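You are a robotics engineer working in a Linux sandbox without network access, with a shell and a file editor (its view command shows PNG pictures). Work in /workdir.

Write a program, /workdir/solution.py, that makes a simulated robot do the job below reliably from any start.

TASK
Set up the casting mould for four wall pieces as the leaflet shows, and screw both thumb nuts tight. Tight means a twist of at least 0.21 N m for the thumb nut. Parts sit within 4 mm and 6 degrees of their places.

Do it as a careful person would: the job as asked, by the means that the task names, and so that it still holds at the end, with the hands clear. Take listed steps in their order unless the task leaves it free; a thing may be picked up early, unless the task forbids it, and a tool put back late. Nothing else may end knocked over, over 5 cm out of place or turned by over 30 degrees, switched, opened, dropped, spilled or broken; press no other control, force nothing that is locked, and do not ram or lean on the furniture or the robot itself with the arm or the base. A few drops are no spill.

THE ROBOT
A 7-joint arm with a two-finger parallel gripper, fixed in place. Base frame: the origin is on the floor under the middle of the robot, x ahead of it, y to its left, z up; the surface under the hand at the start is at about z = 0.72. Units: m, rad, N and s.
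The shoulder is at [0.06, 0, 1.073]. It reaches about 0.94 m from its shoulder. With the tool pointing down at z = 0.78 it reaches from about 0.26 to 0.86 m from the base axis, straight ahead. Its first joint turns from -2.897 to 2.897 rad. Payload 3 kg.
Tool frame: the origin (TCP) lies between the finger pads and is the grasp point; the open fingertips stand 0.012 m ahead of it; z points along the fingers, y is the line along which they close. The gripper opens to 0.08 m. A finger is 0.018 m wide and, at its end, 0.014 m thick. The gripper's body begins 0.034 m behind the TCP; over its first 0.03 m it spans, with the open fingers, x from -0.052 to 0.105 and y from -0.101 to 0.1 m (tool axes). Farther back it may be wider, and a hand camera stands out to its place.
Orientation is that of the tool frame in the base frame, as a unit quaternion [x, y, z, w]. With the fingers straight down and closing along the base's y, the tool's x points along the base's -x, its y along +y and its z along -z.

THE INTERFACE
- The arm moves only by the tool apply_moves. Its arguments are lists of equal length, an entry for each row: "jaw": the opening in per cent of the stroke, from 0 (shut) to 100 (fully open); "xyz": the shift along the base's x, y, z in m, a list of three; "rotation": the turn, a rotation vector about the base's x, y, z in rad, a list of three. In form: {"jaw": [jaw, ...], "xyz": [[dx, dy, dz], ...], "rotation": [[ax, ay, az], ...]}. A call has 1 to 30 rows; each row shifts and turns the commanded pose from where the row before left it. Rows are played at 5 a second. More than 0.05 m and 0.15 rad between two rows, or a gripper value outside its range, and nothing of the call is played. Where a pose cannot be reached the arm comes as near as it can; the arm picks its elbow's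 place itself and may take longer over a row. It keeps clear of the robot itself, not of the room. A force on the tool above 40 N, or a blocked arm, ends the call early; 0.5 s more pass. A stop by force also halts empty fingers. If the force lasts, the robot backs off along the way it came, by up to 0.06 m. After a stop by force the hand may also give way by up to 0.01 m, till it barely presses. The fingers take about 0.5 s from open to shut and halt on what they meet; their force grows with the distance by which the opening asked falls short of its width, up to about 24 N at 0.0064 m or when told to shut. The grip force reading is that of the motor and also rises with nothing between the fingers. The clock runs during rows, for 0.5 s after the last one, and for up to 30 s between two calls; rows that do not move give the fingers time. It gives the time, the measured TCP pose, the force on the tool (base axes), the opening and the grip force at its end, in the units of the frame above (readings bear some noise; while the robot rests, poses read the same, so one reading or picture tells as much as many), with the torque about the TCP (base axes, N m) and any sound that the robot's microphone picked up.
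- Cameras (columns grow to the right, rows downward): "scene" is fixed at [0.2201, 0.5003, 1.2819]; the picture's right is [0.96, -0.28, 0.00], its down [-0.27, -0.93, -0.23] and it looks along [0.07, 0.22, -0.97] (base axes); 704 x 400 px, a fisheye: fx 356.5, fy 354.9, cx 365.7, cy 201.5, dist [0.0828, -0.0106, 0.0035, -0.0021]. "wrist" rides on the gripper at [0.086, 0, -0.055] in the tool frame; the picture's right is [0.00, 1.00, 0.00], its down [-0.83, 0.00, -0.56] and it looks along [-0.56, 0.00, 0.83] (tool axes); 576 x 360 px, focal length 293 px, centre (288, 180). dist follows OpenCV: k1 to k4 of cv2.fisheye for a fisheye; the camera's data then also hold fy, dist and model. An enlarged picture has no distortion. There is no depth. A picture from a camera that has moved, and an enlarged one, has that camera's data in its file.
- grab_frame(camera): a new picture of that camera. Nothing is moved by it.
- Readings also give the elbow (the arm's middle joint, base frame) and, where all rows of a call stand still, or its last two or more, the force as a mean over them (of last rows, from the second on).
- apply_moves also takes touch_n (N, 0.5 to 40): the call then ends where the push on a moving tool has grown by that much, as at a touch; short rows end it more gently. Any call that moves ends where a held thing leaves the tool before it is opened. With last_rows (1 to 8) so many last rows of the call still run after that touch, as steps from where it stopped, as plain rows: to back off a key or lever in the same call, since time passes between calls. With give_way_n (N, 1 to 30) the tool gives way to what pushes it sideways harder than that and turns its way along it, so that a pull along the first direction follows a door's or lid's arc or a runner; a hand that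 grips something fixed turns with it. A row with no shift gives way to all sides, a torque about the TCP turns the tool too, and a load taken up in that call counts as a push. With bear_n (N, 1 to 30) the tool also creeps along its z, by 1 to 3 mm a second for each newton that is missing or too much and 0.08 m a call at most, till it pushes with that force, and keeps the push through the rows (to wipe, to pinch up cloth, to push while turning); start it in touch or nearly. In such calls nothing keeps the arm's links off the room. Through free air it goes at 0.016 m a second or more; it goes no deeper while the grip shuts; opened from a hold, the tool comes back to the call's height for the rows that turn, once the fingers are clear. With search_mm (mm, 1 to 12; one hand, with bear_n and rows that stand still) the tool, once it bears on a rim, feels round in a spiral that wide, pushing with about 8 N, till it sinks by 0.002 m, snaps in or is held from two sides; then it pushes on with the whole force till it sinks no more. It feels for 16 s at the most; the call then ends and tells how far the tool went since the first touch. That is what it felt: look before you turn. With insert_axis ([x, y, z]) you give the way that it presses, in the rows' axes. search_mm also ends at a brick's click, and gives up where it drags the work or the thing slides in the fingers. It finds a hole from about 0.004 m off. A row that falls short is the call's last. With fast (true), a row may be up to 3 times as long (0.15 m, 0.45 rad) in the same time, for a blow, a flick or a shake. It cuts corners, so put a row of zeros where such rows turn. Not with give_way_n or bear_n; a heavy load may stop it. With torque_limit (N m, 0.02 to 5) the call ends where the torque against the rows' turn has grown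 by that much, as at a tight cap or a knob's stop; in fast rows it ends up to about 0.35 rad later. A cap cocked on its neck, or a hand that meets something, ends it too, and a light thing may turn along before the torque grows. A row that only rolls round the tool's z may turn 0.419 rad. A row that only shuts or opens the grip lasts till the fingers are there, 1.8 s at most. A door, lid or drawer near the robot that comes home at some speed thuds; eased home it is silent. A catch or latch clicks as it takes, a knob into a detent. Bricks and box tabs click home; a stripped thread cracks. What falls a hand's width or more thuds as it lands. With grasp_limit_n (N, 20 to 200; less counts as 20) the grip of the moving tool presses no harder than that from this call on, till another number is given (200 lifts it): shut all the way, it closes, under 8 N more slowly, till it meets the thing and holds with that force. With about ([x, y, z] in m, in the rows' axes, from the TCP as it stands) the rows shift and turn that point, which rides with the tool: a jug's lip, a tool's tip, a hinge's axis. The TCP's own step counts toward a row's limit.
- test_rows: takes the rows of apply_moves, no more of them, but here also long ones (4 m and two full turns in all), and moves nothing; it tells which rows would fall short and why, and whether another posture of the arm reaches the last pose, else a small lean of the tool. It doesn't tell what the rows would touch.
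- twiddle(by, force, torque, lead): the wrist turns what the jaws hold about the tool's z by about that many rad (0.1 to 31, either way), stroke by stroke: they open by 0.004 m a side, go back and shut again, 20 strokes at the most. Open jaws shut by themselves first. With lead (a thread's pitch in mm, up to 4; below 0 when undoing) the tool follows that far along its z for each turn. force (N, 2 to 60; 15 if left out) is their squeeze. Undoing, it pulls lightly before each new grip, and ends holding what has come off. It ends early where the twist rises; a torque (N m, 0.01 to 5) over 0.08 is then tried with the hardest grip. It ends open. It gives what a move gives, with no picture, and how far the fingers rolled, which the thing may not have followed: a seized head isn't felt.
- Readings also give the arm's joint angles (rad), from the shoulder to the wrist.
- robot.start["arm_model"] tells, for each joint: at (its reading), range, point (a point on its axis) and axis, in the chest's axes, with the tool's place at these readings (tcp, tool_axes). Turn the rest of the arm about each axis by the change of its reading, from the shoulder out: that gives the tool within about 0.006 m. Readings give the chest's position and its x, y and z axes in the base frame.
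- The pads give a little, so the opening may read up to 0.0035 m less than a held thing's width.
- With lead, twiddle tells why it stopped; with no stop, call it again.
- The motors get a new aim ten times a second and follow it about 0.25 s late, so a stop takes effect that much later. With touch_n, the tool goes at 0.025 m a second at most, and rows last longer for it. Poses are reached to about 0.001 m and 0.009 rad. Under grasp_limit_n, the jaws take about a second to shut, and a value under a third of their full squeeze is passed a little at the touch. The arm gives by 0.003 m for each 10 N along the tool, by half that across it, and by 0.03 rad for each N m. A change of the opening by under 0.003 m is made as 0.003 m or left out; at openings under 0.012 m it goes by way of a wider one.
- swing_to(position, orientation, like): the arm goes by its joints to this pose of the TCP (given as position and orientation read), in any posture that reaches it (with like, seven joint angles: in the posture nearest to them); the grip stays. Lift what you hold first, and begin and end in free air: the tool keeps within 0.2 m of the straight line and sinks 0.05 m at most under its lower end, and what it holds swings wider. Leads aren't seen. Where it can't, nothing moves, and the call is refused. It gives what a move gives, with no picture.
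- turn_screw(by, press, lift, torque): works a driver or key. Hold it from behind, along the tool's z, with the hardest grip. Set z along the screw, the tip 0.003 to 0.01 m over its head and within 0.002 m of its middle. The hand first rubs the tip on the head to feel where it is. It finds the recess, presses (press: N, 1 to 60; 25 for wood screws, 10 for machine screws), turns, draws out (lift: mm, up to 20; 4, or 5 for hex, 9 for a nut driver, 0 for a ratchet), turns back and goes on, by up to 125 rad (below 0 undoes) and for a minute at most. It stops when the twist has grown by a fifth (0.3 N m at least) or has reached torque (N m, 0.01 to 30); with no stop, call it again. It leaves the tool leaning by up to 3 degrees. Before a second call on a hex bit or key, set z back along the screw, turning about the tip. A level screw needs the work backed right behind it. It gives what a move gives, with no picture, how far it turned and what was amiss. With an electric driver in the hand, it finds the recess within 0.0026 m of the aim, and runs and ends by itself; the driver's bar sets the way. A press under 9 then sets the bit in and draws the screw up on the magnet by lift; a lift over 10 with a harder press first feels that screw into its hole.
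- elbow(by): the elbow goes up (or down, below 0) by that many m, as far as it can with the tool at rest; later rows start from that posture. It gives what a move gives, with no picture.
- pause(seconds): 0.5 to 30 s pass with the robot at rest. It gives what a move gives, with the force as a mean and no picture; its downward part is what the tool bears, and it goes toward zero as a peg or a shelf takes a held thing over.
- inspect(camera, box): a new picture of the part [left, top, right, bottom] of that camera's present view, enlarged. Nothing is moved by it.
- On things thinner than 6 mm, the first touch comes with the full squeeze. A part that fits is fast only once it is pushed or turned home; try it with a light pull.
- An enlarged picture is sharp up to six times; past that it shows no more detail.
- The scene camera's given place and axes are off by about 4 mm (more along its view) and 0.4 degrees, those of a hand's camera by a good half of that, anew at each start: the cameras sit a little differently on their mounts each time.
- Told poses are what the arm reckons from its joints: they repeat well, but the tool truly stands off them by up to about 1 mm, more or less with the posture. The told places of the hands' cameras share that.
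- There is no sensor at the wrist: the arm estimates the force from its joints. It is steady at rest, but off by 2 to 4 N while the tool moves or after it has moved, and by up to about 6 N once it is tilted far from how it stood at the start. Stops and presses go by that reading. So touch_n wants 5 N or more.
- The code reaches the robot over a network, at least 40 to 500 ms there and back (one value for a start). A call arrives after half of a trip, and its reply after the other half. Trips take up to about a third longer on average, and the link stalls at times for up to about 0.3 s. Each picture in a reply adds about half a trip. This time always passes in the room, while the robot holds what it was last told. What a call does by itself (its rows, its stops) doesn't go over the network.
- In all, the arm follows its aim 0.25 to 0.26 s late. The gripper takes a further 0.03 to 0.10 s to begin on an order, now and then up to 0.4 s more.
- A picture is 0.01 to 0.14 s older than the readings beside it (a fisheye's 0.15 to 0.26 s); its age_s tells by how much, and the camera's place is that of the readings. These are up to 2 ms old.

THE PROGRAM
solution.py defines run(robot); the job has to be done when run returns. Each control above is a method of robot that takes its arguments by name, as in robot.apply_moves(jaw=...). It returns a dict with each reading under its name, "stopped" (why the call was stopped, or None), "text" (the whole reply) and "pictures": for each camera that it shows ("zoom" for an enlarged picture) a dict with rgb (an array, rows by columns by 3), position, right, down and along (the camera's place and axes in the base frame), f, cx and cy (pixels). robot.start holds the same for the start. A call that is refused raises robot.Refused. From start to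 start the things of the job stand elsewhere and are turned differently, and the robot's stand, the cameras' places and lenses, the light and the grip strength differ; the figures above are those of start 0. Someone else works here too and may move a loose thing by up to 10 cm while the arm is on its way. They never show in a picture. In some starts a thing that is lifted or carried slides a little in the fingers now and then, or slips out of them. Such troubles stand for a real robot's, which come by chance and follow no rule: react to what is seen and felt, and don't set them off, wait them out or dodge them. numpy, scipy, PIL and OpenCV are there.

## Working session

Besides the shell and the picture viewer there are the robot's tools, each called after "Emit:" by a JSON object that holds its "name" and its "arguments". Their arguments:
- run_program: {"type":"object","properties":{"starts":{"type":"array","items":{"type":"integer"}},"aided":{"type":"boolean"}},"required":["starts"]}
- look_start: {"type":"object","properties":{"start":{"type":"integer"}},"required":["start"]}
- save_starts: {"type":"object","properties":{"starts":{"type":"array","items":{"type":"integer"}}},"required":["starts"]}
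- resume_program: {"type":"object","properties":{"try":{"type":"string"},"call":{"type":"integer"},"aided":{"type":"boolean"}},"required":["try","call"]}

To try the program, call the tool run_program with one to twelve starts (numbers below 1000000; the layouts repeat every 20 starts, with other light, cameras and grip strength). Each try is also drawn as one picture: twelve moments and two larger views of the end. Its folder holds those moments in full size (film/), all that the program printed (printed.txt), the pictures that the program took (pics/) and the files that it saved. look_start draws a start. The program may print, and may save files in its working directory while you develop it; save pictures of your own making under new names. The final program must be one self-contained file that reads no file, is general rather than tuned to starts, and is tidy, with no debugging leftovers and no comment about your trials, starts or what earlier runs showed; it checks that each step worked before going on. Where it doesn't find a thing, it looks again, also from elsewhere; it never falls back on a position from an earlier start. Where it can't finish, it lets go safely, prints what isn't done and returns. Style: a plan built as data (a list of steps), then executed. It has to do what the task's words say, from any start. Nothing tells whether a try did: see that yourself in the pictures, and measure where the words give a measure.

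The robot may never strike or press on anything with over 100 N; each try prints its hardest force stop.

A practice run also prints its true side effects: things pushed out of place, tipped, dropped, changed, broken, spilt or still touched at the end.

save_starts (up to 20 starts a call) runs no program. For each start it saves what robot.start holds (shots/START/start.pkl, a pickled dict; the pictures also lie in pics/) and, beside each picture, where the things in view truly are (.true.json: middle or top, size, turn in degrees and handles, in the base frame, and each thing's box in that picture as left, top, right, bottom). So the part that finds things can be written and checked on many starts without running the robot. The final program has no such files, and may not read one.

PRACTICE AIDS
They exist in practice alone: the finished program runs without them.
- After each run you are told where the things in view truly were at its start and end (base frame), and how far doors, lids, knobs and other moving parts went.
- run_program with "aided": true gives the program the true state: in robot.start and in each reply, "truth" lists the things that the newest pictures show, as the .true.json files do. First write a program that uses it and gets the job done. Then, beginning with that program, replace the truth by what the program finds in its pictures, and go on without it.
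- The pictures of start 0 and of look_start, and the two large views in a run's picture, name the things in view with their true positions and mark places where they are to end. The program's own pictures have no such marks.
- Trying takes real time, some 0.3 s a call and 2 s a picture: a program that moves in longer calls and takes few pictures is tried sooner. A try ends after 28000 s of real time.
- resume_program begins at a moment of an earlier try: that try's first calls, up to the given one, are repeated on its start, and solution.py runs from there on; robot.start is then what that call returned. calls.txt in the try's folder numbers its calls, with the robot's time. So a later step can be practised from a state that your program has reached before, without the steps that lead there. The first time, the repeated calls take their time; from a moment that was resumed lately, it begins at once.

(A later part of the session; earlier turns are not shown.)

```bash
cd /workdir; cat src/c_arm.py src/d_grips.py src/e_scene.py
```

```text
# ---------------------------------------------------------------- the arm

class Trouble(Exception):
    """The job can't go on."""


class Setback(Exception):
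    """This go at a step has failed; the step can be begun anew."""


SHOULDER = np.array([60.0, 0.0, 1073.0])
ROLL_MIDDLE, ROLL_ROOM = 0.82, 2.75      # the last joint's range, as the tool's yaw from the radial


def bearing(point):
    return np.arctan2(point[1], point[0] - SHOULDER[0])


def roll_of(tool):
    return wrap(yaw_of(tool @ DOWN) - bearing(tool[:3, 3]) - ROLL_MIDDLE)


def wrist_of(tool):
    """The middle of the wrist, with the elbow up. The straight arm holds it 720 from the shoulder."""
    along = tool[:3, 2]
    flange = tool[:3, 3] - 207 * along
    inward = np.r_[SHOULDER[:2] - flange[:2], 0]
    inward -= (inward @ along) * along
    return flange + 88 * inward / norm(inward)


def line(start, goal, step):
    """Poses from start to goal that keep their distance from the robot, turning as the last joint allows."""
    ends = np.array([[norm(T[:2, 3] - SHOULDER[:2]), bearing(T[:3, 3]), T[2, 3], roll_of(T)] for T in (start, goal)])
    yaws = ends[:, 1] + ends[:, 3] + ROLL_MIDDLE
    lean_a, lean_b = pose(rz=-yaws[0]) @ start, pose(rz=-yaws[1]) @ goal
    lean = turn_of(inv(lean_a) @ lean_b)
    way = (ends[1] - ends[0])[:3] * [1, ends[:, 0].max(), 1]
    count = int(max(norm(way) / step, (abs(yaws[1] - yaws[0]) + norm(lean)) / 0.13)) + 1
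    poses = []
    for share in np.linspace(0, 1, count + 1):
        radius, towards, z, roll = ends[0] + share * (ends[1] - ends[0])
        T = pose(rz=towards + roll + ROLL_MIDDLE) @ lean_a @ pose(0, 0, 0, *(share * lean))
        T[:3, 3] = SHOULDER[0] + radius * np.cos(towards), radius * np.sin(towards), z
        poses.append(T)
    return poses


def way_up(tool, distance):
    """The tool moved upward, as far as that can be done along the faces of its pads."""
    direction = [0, 0, 1] - tool[2, 1] * tool[:3, 1]
    return pose(*distance * direction / norm(direction)) @ tool


class Arm:
    """The robot's controls, in poses and mm."""

    def __init__(self, robot):
        self.robot = robot
        self.lens = Thing(None, np.eye(4))
        self.note(robot.start)
        self.aim, self.opening = self.pose, self.gap

    def note(self, reply):
        turn = Rotation.from_quat(reply["orientation"]).as_rotvec()
        self.pose = pose(*np.multiply(reply["position"], 1000), *turn)
        self.gap, self.joints = reply["finger_gap"] * 1000, reply["joint angles"]
        return reply

    def rows(self, poses):
        pairs = list(zip(poses, poses[1:]))
        return dict(jaw=[float(np.clip(self.opening / 0.8, 0, 100))] * len(pairs),
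                    xyz=[((b - a)[:3, 3] / 1000).tolist() for a, b in pairs],
                    rotation=[turn_of(b @ inv(a)).tolist() for a, b in pairs])

    def follow(self, poses, **options):
        """Moves through the poses. Returns why it was stopped, or None."""
        poses = poses + poses[-1:]
        for first in range(0, len(poses) - 1, 30):
            reply = self.note(self.robot.apply_moves(**self.rows(poses[first:first + 31]), **options))
            if reply["stopped"]:
                self.aim = self.pose
                return reply["stopped"]
        miss = inv(poses[-1]) @ self.pose
        self.aim = poses[-1] @ pose(*0.3 * miss[:3, 3], *0.3 * turn_of(miss))
        return None if near(self.pose, poses[-1], 6, 0.04) else "the pose is out of reach"

    def can_follow(self, poses):
        some = [poses[k] for k in np.unique(np.linspace(0, len(poses) - 1, 31).round().astype(int))]
        return "fall short" not in self.robot.test_rows(**self.rows(some))["text"]

    def is_twisted(self):
        """Whether the elbow has wandered off to one side."""
        return abs(self.joints[0] - bearing(self.pose[:3, 3])) > 1.0

    def untwist(self, height):
        """Swings the arm into its plain posture, with the tool at this height."""
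        towards = bearing(self.pose[:3, 3])
        goal = tool_pose(SHOULDER * [1, 1, 0] + [560 * np.cos(towards), 560 * np.sin(towards), height], towards)
        with contextlib.suppress(self.robot.Refused):
            self.note(self.robot.swing_to(position=(goal[:3, 3] / 1000).tolist(),
                                          orientation=Rotation.from_matrix(goal[:3, :3]).as_quat().tolist(),
                                          like=[towards, 0.2, 0, 1.9, 0, 1.1, 0]))
            self.aim = self.pose

    def move(self, goal, step=40, **options):
        return self.follow(line(self.aim, goal, step), **options)

    def settle(self, goal):
        """Takes out what a move has left of the way to the goal."""
        for _ in range(3):
            if near(self.pose, goal, 0.7, 0.006) or self.follow(line(self.pose, goal, 10)):
                return

    def grip(self, opening):
        self.opening = opening
        self.note(self.robot.apply_moves(**self.rows([self.aim] * 4)))

    def twiddle(self, **options):
        reply = self.note(self.robot.twiddle(**options))
        self.aim, self.opening = self.pose, self.gap
        return reply

    def look(self, *subjects):
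        """A picture, and an enlarged one of each set of points."""
        whole = Picture(self.robot.grab_frame(camera="wrist")["pictures"]["wrist"], self.gap, self.lens)
        pictures = [whole]
        for points in subjects:
            uv = whole.project(points[whole.shows(points, [], 0)])
            if len(uv):
                share = np.clip((np.ptp(uv, axis=0) + 30) / whole.size, 0.2, 0.6).max()
                half = whole.size * share / 2
                middle = np.clip((uv.min(0) + uv.max(0)) / 2, half, whole.size - half)
                reply = self.robot.inspect(camera="wrist", box=np.r_[middle - half, middle + half].tolist())
                pictures.append(Picture(reply["pictures"]["zoom"], self.gap, self.lens))
        return pictures


# ---------------------------------------------------------------- ways to hold the parts

MOST_TILT = 1.15                         # of the tool from straight down
RELEASE_PLAY = 6                         # how much wider than the part the fingers open to let it go
PAD = np.array([(x, 0, z) for x in np.arange(-8, 9.0) for z in np.arange(-5.5, 12)])   # a point for each mm2


@dataclass(frozen=True, eq=False)
class Grip:
    tool: np.ndarray                     # in the part's frame
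    width: float                         # between the faces that the fingers take
    opening: float = 0.0
    price: float = 0.0
    draw: np.ndarray = None              # how the closing fingers shift or tip the part
    vague: bool = False                  # a pinch on edges, in which the part may turn

    def approach(self, part):
        return part.pose @ (self.tool if self.draw is None else self.draw @ self.tool)


def headroom(tool, opening):
    """The height of the highest level surface that the hand keeps clear of."""
    return min(Thing(BODY, tool).lowest() - 3.5, Thing(fingers(round(opening)), tool).lowest() - 0.8)


def top_grips(width, heights, along=(0,), tilts=(0,), shifts=(), leans=(), foot=0, turns=2):
    """Grips from above, by the part's faces; the plainest cost the least. A lean tips the part about its foot."""
    draws = [(None, 0, 0)] + [(pose(y=s * y), 2 * y, y / 8) for y in shifts for s in (-1, 1)]
    draws += [(pose(z=foot) @ pose(rx=s * a) @ pose(z=-foot), -2 * foot * a, 0.4 + 50 * a * a)
              for a in leans for s in (-1, 1)]
    grips = []
    for z, x, tilt, (draw, extra, price), play, k in itertools.product(
            heights, along, tilts, draws, (12, 5), range(turns)):
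        price += 0.12 * abs(z - heights[0]) + abs(x - along[0]) / 60 + 2.5 * abs(tilt) + (play < 12)
        tool = pose(rz=2 * PI * k / turns) @ tool_pose((x, 0, z), 0, tilt)
        grips.append(Grip(tool, width, width + extra + play, price, draw))
    return sorted(grips, key=lambda grip: grip.price)


def round_grips(at, width, half, xs=(0,), zs=(0,), price=0.0, vague=False):
    """Grips from all round on two faces that lie width apart along the y of a frame, aimed at points of them."""
    grips = []
    for x, z, angle, short in itertools.product(xs, zs, np.arange(24) * PI / 12, (0, 4, 8, 11, 14)):
        tool = pose(x, 0, z, ry=angle) @ pose(z=-short)
        area = (np.abs(carry(tool, PAD)[:, ::2]) < half).all(1).sum()
        if area >= 30:
            grips += [Grip(at @ tool @ pose(rz=k * PI), width, width + play,
                           price + 70 / area + np.hypot(x, z) / 90 + (play < 12), vague=vague)
                      for k in (0, 1) for play in (12, 6)]
    return grips


def both_ways(*values):
    return (0, *values, *(-v for v in values))


@dataclass(frozen=True, eq=False)
class Rest:
    """A way to put a part on the table."""
    turn: np.ndarray
    price: float = 0.0
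    topples: bool = False                # the part falls over when it is let go

    def pose_for(self, shape):
        """The part's pose, on a table at the origin."""
        thing = Thing(shape, self.turn)
        return pose(*-thing.middle()[:2], -thing.lowest()) @ self.turn


@dataclass(frozen=True)
class Kind:
    """How a kind of part is handled."""
    shape: Shape
    entry: float                         # how far over its seat it first meets the mould
    slack: int                           # how far over its seat it may be let go
    ways: int                            # in how many ways round it fits its seat
    grips: list                          # those with which it can be set in
    other_grips: list                    # those with which it can only be laid elsewhere
    rests: list                          # from which it can be taken for its seat
    flip: np.ndarray = None              # turns it upside down, if it is the same either way up

    def places(self, seat):
        return [seat @ pose(rz=k * 2 * PI / self.ways) for k in range(self.ways)]

    def righted(self, at):
        return at @ self.flip if self.flip is not None and at[2, 2] < 0 else at


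EDGEWAYS = pose(rx=PI / 2)
ON_END = [Rest(pose(ry=s * PI / 2), 1) for s in (-1, 1)]
KINDS = {kind.shape.name: kind for kind in (
    Kind(SIDE, 12, 6, 1,
         top_grips(12, (-5, -1), (0, -36, 36, -72, 72), (0, 0.2, -0.2, 0.35, -0.35, -0.55), leans=(0.11, 0.2), foot=-57),
         round_grips(pose(z=-31) @ EDGEWAYS, 62, (88, 6), both_ways(36, 72))
         + round_grips(pose(z=-31), 12, (88, 31), both_ways(36, 72), both_ways(22)),
         [Rest(pose()), *ON_END]),
    Kind(PLATE, 50, 25, 2,
         top_grips(10, (-3, -1, 2, 5), tilts=(0, 0.2, -0.2, -0.4), leans=(0.1,), foot=-45),
         round_grips(pose(z=-25) @ ACROSS, 58.8, (5, 22.5), zs=both_ways(10, 18))
         + round_grips(pose(z=-25) @ EDGEWAYS, 50, (26.9, 3.5), both_ways(12, 21))
         + round_grips(pose(z=-25), 10, (29.4, 22.5), both_ways(20), both_ways(15)),
         [Rest(pose()), Rest(pose(rx=PI)), *(Rest(r.turn, 5) for r in ON_END)], pose(z=-50, rx=PI)),
    Kind(CAGE, 45, 6, 2,
         top_grips(12, (-0.5, 1.5, 4, 6), (0, -12, 12), (0, 0.2, -0.2, -0.4, -0.6, -0.8, -0.95), leans=(0.08, 0.16),
                   foot=-22),
         round_grips(pose(z=-10), 12, (42, 9), both_ways(16, 32))
         + [g for x in (-33.5, 33.5) for g in round_grips(pose(x, 0, -11) @ EDGEWAYS, 22, (8.5, 5), both_ways(4, 8, 13))]
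         + round_grips(pose(z=-45) @ ACROSS, 38, (2.5, 10), price=3)
         + [g for a in (-1, -0.5, 0.5, 1) for g in round_grips(
             pose(z=-10, rx=a), 12 * np.cos(a) + 20 * abs(np.sin(a)), (42, 6), both_ways(16, 33), price=3, vague=True)],
         ON_END),
    Kind(BAR, 21, 14, 2,
         top_grips(22, (2, 5), (-36, -50, -65, -90), (0, -0.3), shifts=(4, 12, 22)),
         top_grips(22, (2, 5), (0, 36, 65, 90), (0, -0.3), shifts=(4, 12, 22))
         + round_grips(pose(z=-6), 22, (118, 6), both_ways(36, 70, 95))
         + round_grips(pose(z=-6) @ EDGEWAYS, 12, (118, 11), both_ways(36, 70)),
         [Rest(pose()), Rest(pose(rx=PI)), *(Rest(pose(rx=a), 3, True) for a in (-2.4, -0.74, 0.74, 2.4))],
         pose(z=-12, rx=PI)),
    Kind(NUT, 3, 0, 12,
         top_grips(31, (-1.5, 0.5, 3), turns=12),
         top_grips(31, (-1.5, 0.5, 3), tilts=(0.2, -0.2, 0.33, -0.4, -0.6), turns=12)
         + [g for k in range(6) for g in round_grips(pose(z=-6, rz=k * PI / 6), 31, (4.1, 6))],
         [Rest(pose()), *(Rest(pose(ry=a) @ pose(rz=k * PI / 6), 4 * a, True) for a in (0.78, 1.04) for k in range(12))]),
)}


# ---------------------------------------------------------------- planning

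DETOUR = 2.5                             # the price of laying a part elsewhere before it is set in


@dataclass(frozen=True, eq=False)
class Carry:
    """A way to carry a part to its seat or, as a detour, to another place on the table."""
    cost: float = np.inf
    part: Thing = None
    grip: Grip = None
    place: np.ndarray = None
    rest: Rest = None                    # for a detour


def cheapest(carries):
    return min(carries, key=lambda option: option.cost, default=Carry())


class Scene:
    """What is known of the table, and what that allows the hand to do."""

    def __init__(self):
        self.table = 720.0
        self.mould = []                  # the base, and what has been set into it
        self.stock = []                  # groups on the table: a holder with its parts, or a part alone
        self.scenery = []
        self.clutter = np.zeros((0, 3))  # points of things that have no model
        self.area = None                 # points of the kit as it stood at first
        self.shunned = []                # poses of the hand that have given trouble, and their prices

    @property
    def base(self):
        return self.mould[0].pose

    def world(self, without=None):
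        return [t for group in (self.mould, self.scenery, *self.stock) for t in group if t is not without]

    def group_of(self, part):
        return next(group for group in self.stock if part in group)

    def supply(self, name):
        return [t for group in self.stock for t in group if t.shape.name == name]

    def remove(self, part):
        self.stock = [rest for rest in ([t for t in group if t is not part] for group in self.stock) if rest]

    def room(self, thing, world):
        """The distance of a thing from the table and from the known things on it."""
        return min([thing.lowest() - self.table, 30.0, *(thing.distance(t) for t in world)])

    def hand_room(self, tool, opening, world):
        """The room round the gripper's body with the wrist, and round the fingers."""
        wrist = wrist_of(tool)
        round_wrist = min([wrist[2] - self.table, *(t.distances([wrist])[0] for t in world)]) - 75
        return (min(round_wrist, self.room(Thing(BODY, tool), world)),
                self.room(Thing(fingers(round(opening)), tool), world))

    def crowding(self, thing, margin):
        """How many clutter points lie within the margin round a thing."""
        close = self.clutter[norm(self.clutter - thing.pose[:3, 3]) < thing.shape.radius + margin]
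        return (thing.distances(close) < margin).sum()

    def strain(self, tool, opening, world):
        """How unwelcome a pose of the hand is: too near things, or near the arm's limits."""
        roll, tilt, arm = abs(roll_of(tool)), tilt_of(tool), wrist_of(tool) - SHOULDER
        span, spread = norm(arm), norm(arm[:2])
        if roll > ROLL_ROOM or tilt > MOST_TILT or span > 713 or spread < 160 or headroom(tool, opening) < self.table - 1:
            return np.inf
        body, tips = self.hand_room(tool, opening, world)
        if body < 1.5 or tips < 0:
            return np.inf
        return (max(0, 1 - body / 20) ** 2 + max(0, 4 - body) + 2 * max(0, 1.2 - tips)
                + 0.02 * self.crowding(Thing(BODY, tool), 8)
                + max(0, span - 660) / 40 + max(0, span - 700) / 8 + max(0, 235 - spread) / 25
                + tilt ** 2 + 0.05 * roll ** 2 + 5 * max(0, roll - 2.5)
                + sum(price for bad, price in self.shunned if near(tool, bad, 25, 0.15)))

    def grip_cost(self, part, grip, world):
        cost = grip.price + self.strain(grip.approach(part), grip.opening, world + [part])
        if cost < np.inf and grip.draw is not None:
            before, after = (self.room(Thing(part.shape, raised(T, 10)), world)
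                             for T in (part.pose, part.pose @ grip.draw))
            if after < min(1, before - 1):
                return np.inf
        return cost

    def release_height(self, place, grip, world, most):
        """How far over a place a part has to be let go for the hand to keep clear."""
        for height in range(most + 1):
            body, tips = self.hand_room(raised(place, height) @ grip.tool, grip.width + RELEASE_PLAY, world)
            if body > 2.5 and tips > 0.8:
                break
        return height

    def best_place(self, kind, seat, grip, world):
        """Of the ways round in which a part fits its seat, the one that suits the hand: (cost, place)."""
        options = []
        for place in sorted(kind.places(seat), key=lambda p: abs(roll_of(p @ grip.tool)))[:5]:
            height = self.release_height(place, grip, world, kind.slack)
            tool = raised(place, height) @ grip.tool
            options.append((self.strain(tool, grip.width + RELEASE_PLAY, world) + 0.05 * height, place))
        return min(options, key=lambda option: option[0])

    def best_carry(self, part, world, seat=None):
        """The grip that suits a part where it is and at its seat."""
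        kind, best = KINDS[part.shape.name], Carry()
        for grip in kind.grips:
            if grip.price >= best.cost:
                break
            cost, place = self.grip_cost(part, grip, world), None
            if cost < best.cost and seat is not None:
                more, place = self.best_place(kind, seat, grip, world)
                cost += more
            best = cheapest([best, Carry(cost, part, grip, place)])
        return best

    def open_places(self, shape, lying, world, cell=5):
        """Poses for a lying part within the area that the kit takes up, the most open first: (price, pose)."""
        corner = self.area.min(0) - 150
        ground = np.zeros(((self.area.max(0) + 150 - corner) / cell).astype(int)[::-1], np.uint8)

        def outline(points):
            return cv2.convexHull(np.round((points[:, :2] - corner) / cell).astype(np.int32))

        cv2.fillConvexPoly(ground, outline(self.area), 1)
        ground = cv2.dilate(ground, np.ones((9, 9), np.uint8))
        for thing in world:
            cv2.fillConvexPoly(ground, outline(carry(thing.pose, thing.shape.corners)), 0)
        for point in self.clutter:
            cv2.circle(ground, outline(point[None])[0, 0].tolist(), 3, 0, -1)
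        ground = cell * cv2.distanceTransform(ground, cv2.DIST_L2, 5)
        cells = 4 * np.argwhere(ground[::4, ::4] > 12)[:, ::-1]
        places = []
        for yaw in yaw_of(self.base) + np.arange(12) * PI / 6:
            footprint = carry(pose(rz=yaw) @ lying, shape.probes)[:, :2] / cell
            clear = lookup(ground, cells[:, None] + footprint).min(1)
            for (x, y), free in zip(corner + cell * cells[clear > 12], clear[clear > 12]):
                price = max(0, 60 - free) / 25 + max(0, abs(np.hypot(x, y) - 560) - 100) / 80
                places.append((price, x, y, yaw))
        return [(price, pose(x, y, self.table, rz=yaw) @ lying) for price, x, y, yaw in sorted(places)[:240]]

    def best_spot(self, part, grip, rest, drop, onward):
        """Where to put a part, given how it is held and how it is to lie: (cost, place)."""
        kind, world = KINDS[part.shape.name], self.world(part)
        options = [(price + self.strain(place @ grip.tool, grip.width + RELEASE_PLAY, world), place)
                   for price, place in self.open_places(part.shape, raised(rest.pose_for(part.shape), drop), world)]
        best, tried = (np.inf, None), []
        for cost, place in sorted(options, key=lambda option: option[0]):
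            if cost >= best[0] or len(tried) == 8:
                break
            if not any(near(place, other, 45, 0.3) for other in tried):
                tried.append(place)
                cost += 0 if rest.price > 3 or rest.topples else onward(Thing(part.shape, kind.righted(place)))
                best = min(best, (cost, place), key=lambda option: option[0])
        return best

    def best_detour(self, part, onward, limit):
        """A way to lay a part elsewhere for less than the limit; onward tells what it costs to take it from there."""
        kind, world = KINDS[part.shape.name], self.world(part)
        as_it_is = Rest(pose(0, 0, 0, *turn_of(part.pose)), 12, True)
        lying = {rest: rest.pose_for(part.shape) for rest in (*kind.rests, as_it_is)}
        options = []
        for grip in kind.grips + kind.other_grips:
            tool = grip.approach(part)
            if tilt_of(tool) > MOST_TILT or headroom(tool, grip.opening) < self.table - 1:
                continue
            for rest in [as_it_is] if grip.vague else lying:
                there = lying[rest] @ grip.tool
                if tilt_of(there) < MOST_TILT:
                    drop = max(0, -headroom(there, grip.width + RELEASE_PLAY))
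                    if drop <= (50 if rest.topples else 0):
                        price = DETOUR + rest.price + 0.06 * drop
                        least = price + grip.price + tilt_of(tool) ** 2 + tilt_of(there) ** 2
                        options.append((least, price, grip, rest, drop))
        grip_cost = functools.cache(lambda grip: self.grip_cost(part, grip, world))
        feasible = []
        for least, price, grip, rest, drop in sorted(options, key=lambda option: option[0]):
            if least > limit or len(feasible) > 40 and least > min(option[0] for option in feasible) + 2:
                break
            if grip_cost(grip) < np.inf:
                least += grip_cost(grip) - grip.price - tilt_of(grip.approach(part)) ** 2
                feasible.append((least, price + grip_cost(grip), grip, rest, drop))
        best, tried = Carry(limit), []
        for least, price, grip, rest, drop in sorted(feasible, key=lambda option: option[0]):
            if least < best.cost - 1 and tried.count(rest) < 2 and len(tried) < 6:
                tried.append(rest)
                cost, place = self.best_spot(part, grip, rest, drop, onward)
                best = cheapest([best, Carry(price + cost, part, grip, place, rest)])
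        return best if best.part else Carry()

    def plan(self, part, seat):
        """The best next move for a part that is to get to a seat."""
        world = self.world(part)
        direct = self.best_carry(part, world, seat)
        if direct.cost < DETOUR + 2:
            return direct
        return cheapest([direct, self.best_detour(part, lambda t: self.best_carry(t, world, seat).cost, direct.cost)])
```

```bash
cd /workdir; cat src/d_job.py
```

```text
# ---------------------------------------------------------------- the job

@dataclass(frozen=True, eq=False)
class Grip:
    tool: np.ndarray                     # in the part's frame
    width: float                         # between the faces that the fingers take
    opening: float = 0.0
    price: float = 0.0
    draw: np.ndarray = None              # how the closing fingers shift or tip the part

    def approach(self, part):
        return part.pose @ self.draw @ self.tool


def top_grips(width, heights, along=(0,), tilts=(0, 0.2, -0.2), shifts=(), leans=(), turns=2):
    """Grips from above, by the part's faces; the plainest cost the least."""
    draws = [(pose(), 0)] + [(pose(y=s * y), y / 8) for y in shifts for s in (-1, 1)]
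    draws += [(pose(z=-57) @ pose(rx=s * a) @ pose(z=57), 70 * a * a) for a in leans for s in (-1, 1)]
    grips = []
    for z, x, tilt, (draw, price), play, k in itertools.product(heights, along, tilts, draws, (12, 5), range(turns)):
        price += 0.1 * abs(z - heights[0]) + abs(x - along[0]) / 60 + 2.5 * abs(tilt) + (play < 12)
        tool = pose(rz=2 * PI * k / turns) @ tool_pose((x, 0, z), 0, tilt)
        grips.append(Grip(tool, width, width + 2 * abs(draw[1, 3]) + play, price, draw))
    return sorted(grips, key=lambda grip: grip.price)


@dataclass(frozen=True)
class Kind:
    """How a kind of part is handled."""
    entry: float                         # how far over its seat it first meets the mould
    ways: int                            # in how many ways round it fits its seat
    grips: list

    def places(self, seat):
        return [seat @ pose(rz=k * 2 * PI / self.ways) for k in range(self.ways)]


KINDS = {
    "side": Kind(12, 1, top_grips(12, (-5,), (0, -36, 36, -72, 72), (0, 0.2, -0.2, 0.35, -0.35), leans=(0.11, 0.2))),
    "plate": Kind(50, 2, top_grips(10, (-3, -1), tilts=(0, 0.2, -0.2, -0.4))),
    "cage": Kind(45, 2, top_grips(12, (-0.5, 1.5), tilts=(0, 0.2, -0.2, -0.4))),
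    "bar": Kind(21, 2, top_grips(22, (2, 5), (-36, 0, 36, -65, 65, -90, 90), (0, -0.3), shifts=(4, 12, 22))),
    "nut": Kind(3, 12, top_grips(31, (-1.5, 0.5, 3), tilts=(0, 0.2, -0.2, 0.33, -0.4, -0.6), turns=12)),
}
RELEASE_PLAY = 6                         # how much wider than the part the fingers open to let it go
AWKWARD = 3.0                            # the extra cost that makes it worth laying a part elsewhere
NUT_SET, NUT_TIGHT = 99.5, 92.0          # the nut's top over the base: on the stud's tip, and on the bar
TORQUE = 0.3                             # N m


class Job:
    def __init__(self, robot):
        self.arm = Arm(robot)
        self.table = 720.0
        self.mould = []                  # the base, and what has been set into it
        self.stock = []                  # groups on the table: a holder with its parts, or a part alone
        self.scenery = []
        self.clutter = np.zeros((0, 3))
        self.held = self.grip = None     # the part in the fingers, and how it is held
        self.area = None

    @property
    def base(self):
        return self.mould[0].pose

    def world(self, without=None):
        return [t for group in (self.mould, self.scenery, *self.stock) for t in group if t is not without]

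    def group_of(self, part):
        return next(group for group in self.stock if part in group)

    def supply(self, name):
        return [t for group in self.stock for t in group if t.shape.name == name]

    # ---- moving

    def room(self, thing, world):
        """The distance of a thing from the table and from the known things on it."""
        least = carry(thing.pose, thing.shape.corners)[:, 2].min() - self.table
        return min([least, 30.0, *(thing.distance(t) for t in world)])

    def crowding(self, thing, margin):
        """How many clutter points lie within the margin round a thing."""
        close = self.clutter[norm(self.clutter - thing.pose[:3, 3]) < thing.shape.radius + margin]
        return (thing.distances(close) < margin).sum()

    def hand_room(self, tool, opening, world):
        return self.room(Thing(BODY, tool), world), self.room(Thing(fingers(round(opening)), tool), world)

    def strain(self, tool, opening, world):
        """How unwelcome a pose of the hand is: too near things, or near the arm's limits."""
        roll, span = abs(roll_of(tool)), stretch(tool)
        if roll > ROLL_ROOM or not 205 < span < 713:
            return np.inf
        body, tips = self.hand_room(tool, opening, world)
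        if body < 1.5 or tips < 0:
            return np.inf
        return (max(0, 1 - body / 20) ** 2 + max(0, 4 - body) + 2 * max(0, 1.2 - tips)
                + 0.02 * self.crowding(Thing(BODY, tool), 8)
                + max(0, span - 660) / 40 + max(0, span - 700, 235 - span) / 8
                + 0.05 * roll ** 2 + 5 * max(0, roll - 2.5))

    def check_move(self, stopped):
        if self.held and self.arm.gap < self.grip.width - 6:
            self.mislay()
        if stopped:
            raise Setback(f"a move was stopped: {stopped}")

    def go(self, goal, step=40, **options):
        self.check_move(self.arm.move(goal, step, **options))

    def clearance(self, tool):
        """The room that the hand and its load have at a pose of the tool."""
        world = self.world()
        load = [self.room(Thing(self.held.shape, tool @ inv(self.grip.tool)), world)] if self.held else []
        return min(*self.hand_room(tool, self.arm.opening, world), *load)

    def travel(self, goal):
        """Up, across at the lowest clear height, and down: by touch, once things are near."""
        start = self.arm.aim
        for height in self.table + np.array([190, 240, 290, 350]):
            a, b = (raised(T, max(0, height - T[2, 3])) for T in (start, goal))
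            across = line(a, b, 40)
            if all(self.clearance(T) > 12 for T in across):
                break
        down = line(b, goal, 15)
        free = down[:1] + list(itertools.takewhile(lambda T: self.clearance(T) > 22, down[1:]))
        self.check_move(self.arm.follow(line(start, a, 25) + across + free))
        if len(free) < len(down):
            self.go(goal, 5, touch_n=12)

    def vantage(self, point, distance, turns=(0,), tilts=(-0.3, 0.0)):
        """A pose from which the camera has the point in the middle of its free view."""
        options = []
        for turn, tilt in itertools.product(turns, tilts):
            tool = tool_pose((0, 0, 0), bearing(point) + turn, tilt)
            tool[:3, 3] = point - carry(tool @ MOUNT, [0, -0.06 * distance, distance])
            options.append(tool)
        return min(options, key=lambda tool: self.strain(tool, 80, self.world()))

    # ---- finding things

    def overview(self, towards, radius=380, pitch=0.3):
        tool = tool_pose((0, 0, 0), towards, pitch - CAMERA_PITCH)
        eye = [SHOULDER[0] + radius * np.cos(towards), radius * np.sin(towards), self.table + 510]
        tool[:3, 3] = eye - (tool @ MOUNT)[:3, 3]
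        self.travel(tool)
        return self.arm.look()[0]

    def sweep(self, shifted=0.0):
        """Pictures of the whole work area, from a zigzag of places."""
        bearings = bearing(self.base[:3, 3]) + shifted + np.linspace(-0.95, 0.95, 10)
        if bearing(self.arm.aim[:3, 3]) > bearings.mean():
            bearings = bearings[::-1]
        return [self.overview(b, *((330, 0.4), (510, 0.2))[k % 2]) for k, b in enumerate(bearings)]

    def find_base(self):
        self.arm.opening = 80
        self.go(raised(self.arm.aim, max(0, self.table + 380 - self.arm.aim[2, 3])))
        first = 0.6 * bearing(self.arm.aim[:3, 3])
        for radius in (380, 520):
            for towards in sorted(np.radians(np.arange(-90, 91, 30)), key=lambda b: abs(b - first)):
                picture = self.overview(towards, radius)
                score, at = search(kit("base"), [picture], self.table, picture.told[:3, 3], 560,
                                   np.arange(0, PI, 0.035), 2.5)[0]
                if score > 0.68 and 300 < norm(at[:2, 3]) < 900:
                    self.mould = kit("base", at if at[:2, 1] @ at[:2, 3] > 0 else at @ pose(rz=PI))
                    return
        raise Trouble("the mould's base is not in sight")

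    def calibrate(self, views):
        """Finds the base's pose and the error of the camera's mount from views of the base."""
        marks = []
        for pictures in views:
            copy = [Thing(BASE, self.base)]
            if pictures[0].shows(copy[0].points(), []).mean() > 0.7:
                scan(copy, pictures[:1], copy, x=(20, 2), y=(20, 2), z=(9, 3), rz=(0.03, 0.015))
                if fit(copy, pictures, copy, (3, 3, 3, 0.01, 0.01, 0.02), (2.5, 1.5, 1, 0.6)) > 0.6:
                    marks += marks_of(copy, pictures, copy, 0.6)
        score = fit(self.mould, [p for pictures in views for p in pictures], self.mould, (10, 10, 2, 0, 0, 0.1),
                    (20, 8, 3, 1), (4, 4, 5, 0.008, 0.008, 0.008), marks)
        if score < 0.65:
            raise Setback("the views of the base don't agree")
        self.table = self.base[2, 3] - BASE_HEIGHT

    def survey(self):
        """Finds the base, calibrates the camera on it, and maps the table."""
        self.stock, self.scenery = [], []
        self.find_base()
        views, points = [], self.mould[0].points()
        halves = [points[BASE.points[:, 0] < 0], points[BASE.points[:, 0] > 0]]
        for turn, tilt in ((-PI / 2, -0.5), (-PI / 2, 0), (0, 0), (PI / 2, 0), (PI / 2, -0.5)):
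            self.travel(self.vantage(self.base[:3, 3] + [0, 0, 20], 270, [0.8 * turn], [tilt]))
            views.append(self.arm.look(*halves))
        pictures = self.sweep()
        self.calibrate(views + [[p] for p in pictures])
        self.find_leaflet(pictures)
        for name, count in (("plate", 1), ("cage", 1), ("side", 1), ("bar", 1), ("nut", 2)):
            for _ in range(count):
                group = self.discover(kit(name), pictures) or self.discover(kit(name), self.sweep(0.1))
                if not group:
                    raise Trouble(f"a {name} is not in sight")
                self.stock.append(group)
        spots = busy_spots(pictures, self.table + 40, self.base[:3, 3], 700)
        for thing in self.world():
            spots = spots[thing.distances(spots) > 48]
        self.clutter = np.concatenate([spots + [0, 0, up] for up in (10, 30, 50)])

    def find_leaflet(self, pictures):
        score, at = search(kit("leaflet")[:1], pictures, self.table, carry(self.base, [0, 220, 0]), 220,
                           yaw_of(self.base) + np.arange(-0.5, 0.5, 0.01), 2.5)[0]
        if score > 0.6:
            self.scenery = kit("leaflet", at)
            scan(self.scenery, pictures, [], x=(60, 3), y=(3, 3))
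            fit(self.scenery, pictures, [], (10, 3, 0, 0, 0, 0.02), (5, 3))

    def discover(self, model, pictures, centre=None, reach=600, yaws=np.arange(0, PI, 0.035)):
        """Looks for a group, modelled about the origin, at places that nothing else has. Returns it or None."""
        small = model[0].shape is NUT
        centre = self.base[:3, 3] if centre is None else centre
        world, best, least = self.world(), None, 0.55
        for score, at in search(model, pictures, self.table, centre, reach, [0, PI / 12] if small else yaws,
                                1.5 if small or reach < 300 else 2.5, 8):
            group = [Thing(t.shape, at @ t.pose) for t in model]
            if score < (0.55 if small else 0.22) or any(group[0].distance(t) < -2 for t in world):
                continue
            borne = fit(group, pictures, world + group, (4, 4, 0, 0, 0, 0.05), (4, 2.5, 1.5))
            if borne > least:
                best, least = group, borne + 0.08
        return best

    def relocate(self, group, pictures, reach, yaws):
        """Finds a known group again, wherever it has got to within reach."""
        foot = pose(*group[0].pose[:2, 3], self.table, rz=yaw_of(group[0].pose))
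        self.stock.remove(group)
        found = self.discover([Thing(t.shape, inv(foot) @ t.pose) for t in group], pictures, foot[:3, 3],
                              reach, yaw_of(foot) + yaws)
        self.stock.append(group)
        if found:
            shift(group, found[0].pose @ inv(group[0].pose))
        return bool(found)

    def sight(self, group):
        """Looks where the group stands now: from close by, then from farther off, then everywhere."""
        middle = np.r_[group[0].pose[:2, 3], group[-1].pose[2, 3]]
        self.arm.opening = 80
        everyway = np.arange(-PI, PI, 0.035)
        self.travel(self.vantage(middle, 330))
        pictures = self.arm.look()
        if self.relocate(group, pictures, 130, everyway):
            return
        pictures = []
        for turn in (-0.8, 0.8):
            self.travel(self.vantage(middle, 420, [turn]))
            pictures += self.arm.look()
        if not (self.relocate(group, pictures, 250, everyway) or self.relocate(group, self.sweep(), 600, everyway)):
            raise Setback(f"the {group[-1].shape.name} is not in sight")

    def pinpoint(self, part):
        """Measures a part from just over it. Tells whether it is there."""
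        group, world = self.group_of(part), self.world()
        pictures = self.arm.look(part.points())
        scan(group, pictures[:1], world, x=(6, 1.5), y=(6, 1.5), rz=(0.04, 0.02))
        fit(group, pictures, world, (3, 3, 0.7, 0, 0, 0.1))
        return fit([part], pictures, world, (1, 1, 0.5, 0.01, 0.005, 0.01), (1.2, 0.8, 0.6)) > 0.4

    # ---- taking and putting down

    def release_height(self, place, grip, world):
        """How far over its seat a part has to be let go for the hand to keep clear."""
        for height in range(0, 31):
            body, tips = self.hand_room(raised(place, height) @ grip.tool, grip.width + RELEASE_PLAY, world)
            if body > 2.5 and tips > 0.8:
                break
        return height

    def best_place(self, places, grip, world):
        """Of places that come to the same, the one that suits the hand: (cost, place)."""
        options = []
        for place in sorted(places, key=lambda p: abs(roll_of(p @ grip.tool)))[:5]:
            height = self.release_height(place, grip, world)
            tool = raised(place, height) @ grip.tool
            options.append((self.strain(tool, grip.width + RELEASE_PLAY, world) + 0.05 * height, place))
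        return min(options, key=lambda option: option[0])

    def best_grip(self, part, places=(), world=None, upright=False):
        """The grip that suits the part where it is and where it is to go: (cost, grip)."""
        world = self.world(part) if world is None else world
        least, best = np.inf, None
        for grip in KINDS[part.shape.name].grips:
            if grip.price >= least or upright and grip.tool[2, 2] > -0.999:
                continue
            tool = grip.approach(part)
            cost = grip.price + self.strain(tool, grip.opening, world)
            if cost < least and self.room(Thing(part.shape, raised(part.pose @ grip.draw, 2)), world) < min(
                    1, self.room(Thing(part.shape, raised(part.pose, 2)), world) - 1):
                continue
            if cost < least and places:
                cost += self.best_place(places, grip, world)[0]
            if cost < least:
                least, best = cost, grip
        return least, best

    def take(self, part, places=(), upright=False):
        """Grips a part and lifts it."""
        grip = self.best_grip(part, places, upright=upright)[1]
        if not grip:
            raise Trouble(f"there is no room to take the {part.shape.name}")
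        self.arm.opening = grip.opening
        sighted = part.pose
        self.travel(raised(grip.approach(part), 28))
        if not self.pinpoint(part) or norm((part.pose - sighted)[:3, 3]) > 8:
            self.sight(self.group_of(part))
            raise Setback(f"the {part.shape.name} is not where it was")
        over = raised(grip.approach(part), 22)
        self.go(over, 10)
        self.arm.settle(over)
        self.go(raised(self.arm.aim, -22), 4, touch_n=10)
        self.arm.grip(0)
        if abs(self.arm.gap - grip.width + 1.2) > 3.5:
            self.arm.grip(grip.opening)
            raise Setback(f"the fingers have missed the {part.shape.name}")
        group = self.group_of(part)
        group.remove(part)
        self.stock = [g for g in self.stock if g]
        self.held = part
        miss = inv(grip.approach(part)) @ self.arm.pose
        self.grip = Grip(grip.tool @ pose(miss[0, 3], 0, miss[2, 3], ry=turn_of(miss)[1]), grip.width)
        way_out = (part.pose @ grip.draw @ inv(part.pose))[:3, 2]
        self.go(pose(*25 * way_out) @ self.arm.aim, 6)

    def feel(self, pictures):
        """Measures how the held part sits in the fingers."""
        part, tool, pivot = self.held, pictures[0].tool, self.grip.tool
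        found = []
        for spans in (dict(y=(1, 0.5)), dict(x=(6, 1), y=(0.7, 0.7), z=(6, 1), ry=(0.12, 0.02)),
                      dict(x=(18, 2), z=(14, 2), ry=(0.6, 0.04))):
            part.pose = tool @ inv(pivot)
            scan([part], pictures, [part], pivot, **spans)
            score = fit([part], pictures, [part], (3, 1, 3, 0.005, 0.08, 0.01), pivot=pivot)
            found.append((score - 0.02 * len(found), part.pose))
        score, part.pose = max(found, key=lambda option: option[0])
        self.grip = Grip(inv(part.pose) @ tool, self.grip.width)
        return score

    def look_at_held(self):
        self.held.pose = self.arm.pose @ inv(self.grip.tool)
        pictures = self.arm.look(self.held.points())
        if self.feel(pictures) < 0.35:
            raise Setback(f"the {self.held.shape.name} doesn't sit right in the fingers")
        return pictures

    def let_go(self):
        part, self.held = self.held, None
        part.pose = self.arm.pose @ inv(self.grip.tool)
        self.arm.grip(self.grip.width + RELEASE_PLAY)
        return part

    def mislay(self):
        raise Trouble(f"the {self.held.shape.name} has slipped out")

    def finished_world(self, without):
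        """The table as it will be when the bar and the nuts are due."""
        parts = [Thing(KITS[step.part][-1][0], self.base @ step.seat) for step in PLAN if step.action == "set_in"]
        return (self.mould[:1] + self.scenery + [t for t in parts if t.shape is not without.shape]
                + [group[0] for group in self.stock if group[0] is not without])

    def free_spot(self, part):
        """A pose on the table, within the area that the kit takes up, where the part is easy to take."""
        now, later = self.world(part), self.finished_world(part)
        outline = cv2.convexHull(np.concatenate([self.area, part.points()[:, :2]]).astype(np.float32))
        spots = []
        for x, y in itertools.product(range(-360, 361, 20), range(-220, 101, 20)):
            spot = self.base @ pose(x, y, KITS[part.shape.name][0][1][2, 3] - BASE_HEIGHT)
            if all(cv2.pointPolygonTest(outline, (float(u), float(v)), True) > -5
                   for u, v, _ in carry(spot, part.shape.corners[::2])):
                spots.append(spot)
        best = np.inf, None
        for spot in sorted(spots, key=lambda s: norm((s - part.pose)[:3, 3])):
            there = Thing(part.shape, spot)
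            if min(there.distance(t) for t in now) > 25 and self.crowding(there, 55) < 30:
                cost = self.best_grip(there, world=later + now, upright=True)[0]
                best = min(best, (cost, spot), key=lambda option: option[0])
                if cost < 0.4:
                    break
        return best[1]

    def put_down(self, spot):
        """Lays the held part on the table."""
        kind = KINDS[self.held.shape.name]
        self.look_at_held()
        _, place = self.best_place(kind.places(spot), self.grip, self.world())
        self.travel(raised(place, 15) @ self.grip.tool)
        self.check_move(self.arm.move(raised(place, 0.5) @ self.grip.tool, 2.5, touch_n=10) and None)
        part = self.let_go()
        part.pose = place
        self.stock.append([part])
        self.go(raised(self.arm.aim, 40), 12)

    def move_aside(self, part):
        spot = self.free_spot(part)
        if spot is not None:
            self.take(part, KINDS[part.shape.name].places(spot))
            self.put_down(spot)

    # ---- the steps

    def map_table(self, step):
        self.survey()
        self.area = np.concatenate([t.points()[:, :2] for t in self.world() if t not in self.scenery])

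    def make_room(self, step):
        """Lays a part elsewhere if the hand couldn't take it once the mould stands."""
        if self.held:
            self.put_down(self.free_spot(self.held))
        for part in self.supply(step.part):
            later = self.best_grip(part, world=self.finished_world(part), upright=True)[0]
            if later > self.best_grip(part)[0] + AWKWARD:
                self.move_aside(part)

    def fetch(self, step):
        kind = KINDS[step.part]
        upright = step.part == "nut"
        places = kind.places(self.base @ step.seat)
        supply = self.supply(step.part)
        if not supply:
            raise Trouble(f"no {step.part} is left")
        part = min(supply, key=lambda p: self.best_grip(p, places, upright=upright)[0])
        if upright and self.best_grip(part, upright=True)[0] > self.best_grip(part)[0] + AWKWARD:
            self.move_aside(part)
        self.take(part, places, upright)

    def align(self, seat, kind):
        """Brings the held part right over its seat. Returns its place in the base's frame."""
        _, place = self.best_place(kind.places(self.base @ seat), self.grip, self.world())
        seat = inv(self.base) @ place
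        goal = raised(place, kind.entry + 14) @ self.grip.tool
        if near(self.arm.aim, goal, 60, 0.3):
            self.go(raised(self.arm.aim, max(0, (goal - self.arm.aim)[2, 3])), 8)
            self.go(goal, 8)
        else:
            self.travel(goal)
        for _ in range(4):
            pictures = self.look_at_held()
            world = self.world() + [self.held]
            scan(self.mould, pictures[:1], world, x=(3, 1), y=(3, 1))
            if fit(self.mould, pictures, world, (1.5, 1.5, 1, 0.002, 0.002, 0.006)) < 0.45:
                raise Setback("the mould doesn't look as it should")
            goal = raised(self.base @ seat, kind.entry + 7) @ self.grip.tool
            close = near(raised(goal, (self.arm.pose - goal)[2, 3]), self.arm.pose, 2.5, 0.03)
            self.go(goal, 6)
            self.arm.settle(goal)
            if close:
                return seat
        raise Setback(f"the {self.held.shape.name} doesn't come to rest over its seat")

    def lower(self, seat, height, step=3):
        """Lowers the held part till it touches or is this high over its seat. Returns how far it fell short."""
        goal = raised(self.base @ seat, height) @ self.grip.tool
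        for _ in range(2):
            stopped = self.arm.move(raised(self.arm.aim, (goal - self.arm.pose)[2, 3]), step, touch_n=10)
            self.check_move(None)
            short = (self.arm.pose - goal)[2, 3]
            if not stopped or short < 1.5:
                break
        return short

    def offset_from_seat(self, part, seat):
        """Looks at a part in the mould. Returns its pose relative to its seat, or None if it isn't there."""
        part.pose = self.base @ seat
        world = self.world(part) + [part]
        pictures = self.arm.look(part.points())
        rest = [t for t in self.mould if t is not part]
        fit(rest, pictures, world, (1.5, 1.5, 1, 0.002, 0.002, 0.006))
        part.pose = raised(self.base @ seat, 12)
        scan([part], pictures, world, y=(1, 1), z=(14, 1), rz=(0.24 * (part.shape is NUT), 0.08))
        if fit([part], pictures, world, (0.1, 0.5, 3, 0.01, 0.02, 0.2 if part.shape is NUT else 0.02)) < 0.4:
            return None
        return inv(self.base @ seat) @ part.pose

    def set_in(self, step):
        """Fetches a part, sets it into the mould and sees that it sits."""
        kind = KINDS[step.part]
        if not self.held:
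            self.fetch(step)
        seat = self.align(step.seat, kind)
        height = self.release_height(self.base @ seat, self.grip, self.world()) + 0.3
        if self.lower(seat, height) > 2:
            raise Setback(f"the {step.part} doesn't go in")
        part = self.let_go()
        self.go(raised(self.arm.aim, 55 - height), 10)
        offset = self.offset_from_seat(part, seat)
        if offset is None or not near(offset, np.eye(4), 3, 0.06):
            raise Trouble(f"the {step.part} doesn't sit")
        part.pose = self.base @ seat
        self.mould.append(part)

    def screw_on(self, step):
        """Fetches a nut, sets it on its stud and screws it tight."""
        kind = KINDS["nut"]
        if not self.held:
            self.fetch(step)
        seat = self.align(step.seat, kind)
        if self.lower(seat, 0, 1.5) > 3.5:
            raise Setback("the nut doesn't go on")
        nut, self.held = self.held, None
        for _ in range(6):
            reply = self.arm.twiddle(by=25, force=20, torque=TORQUE, lead=1.25)
            if "rose to the torque" in reply["text"]:
                break
        self.go(raised(self.arm.aim, 40), 10)
        seat = raised(seat, NUT_TIGHT - NUT_SET)
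        offset = self.offset_from_seat(nut, seat)
        if offset is None or norm(offset[:3, 3]) > 2:
            raise Trouble("the nut doesn't sit")
        self.mould.append(nut)

    def withdraw(self, step):
        self.travel(self.vantage(self.base[:3, 3] + [0, 0, 50], 320))


@dataclass(frozen=True, eq=False)
class Step:
    words: str
    action: str
    part: str = ""
    seat: np.ndarray = None              # in the base's frame


PLAN = [
    Step("find the kit", "map_table"),
    Step("lay the clamp bar ready", "make_room", "bar"),
    Step("lay the thumb nuts ready", "make_room", "nut"),
    Step("set the far side into its slot", "set_in", "side", pose(0, SLOT_Y, 50, rz=PI)),
    Step("set the near side into its slot", "set_in", "side", pose(0, -SLOT_Y, 50)),
    *(Step(f"set plate {n} into its grooves", "set_in", "plate", pose(x, 0, 50) @ ACROSS)
      for n, x in enumerate((0, -36, 36, -72, 72), 1)),
    *(Step(f"hang cage {n} in its notches", "set_in", "cage", pose(x, 0, 64) @ ACROSS)
      for n, x in enumerate((-54, -18, 18, 54), 1)),
    Step("lay the clamp bar on the studs", "set_in", "bar", pose(0, 0, 76)),
    Step("screw the left thumb nut tight", "screw_on", "nut", pose(-STUD_X, 0, NUT_SET)),
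    Step("screw the right thumb nut tight", "screw_on", "nut", pose(STUD_X, 0, NUT_SET)),
    Step("take the hand away", "withdraw"),
]
GOES = 6


def perform(job, step):
    for _ in range(GOES):
        try:
            return getattr(job, step.action)(step)
        except Setback as setback:
            print(f"{step.words}: {setback}")
            job.arm.move(raised(job.arm.aim, 40), 8)
    raise Trouble(f"{GOES} goes have failed")


def run(robot):
    job = Job(robot)
    for number, step in enumerate(PLAN):
        try:
            perform(job, step)
        except (Trouble, robot.Refused) as trouble:
            print(f"Stopped, as {trouble}. Not done: {'; '.join(s.words for s in PLAN[number:])}.")
            return
    print("The mould is set up and both thumb nuts are tight.")
```

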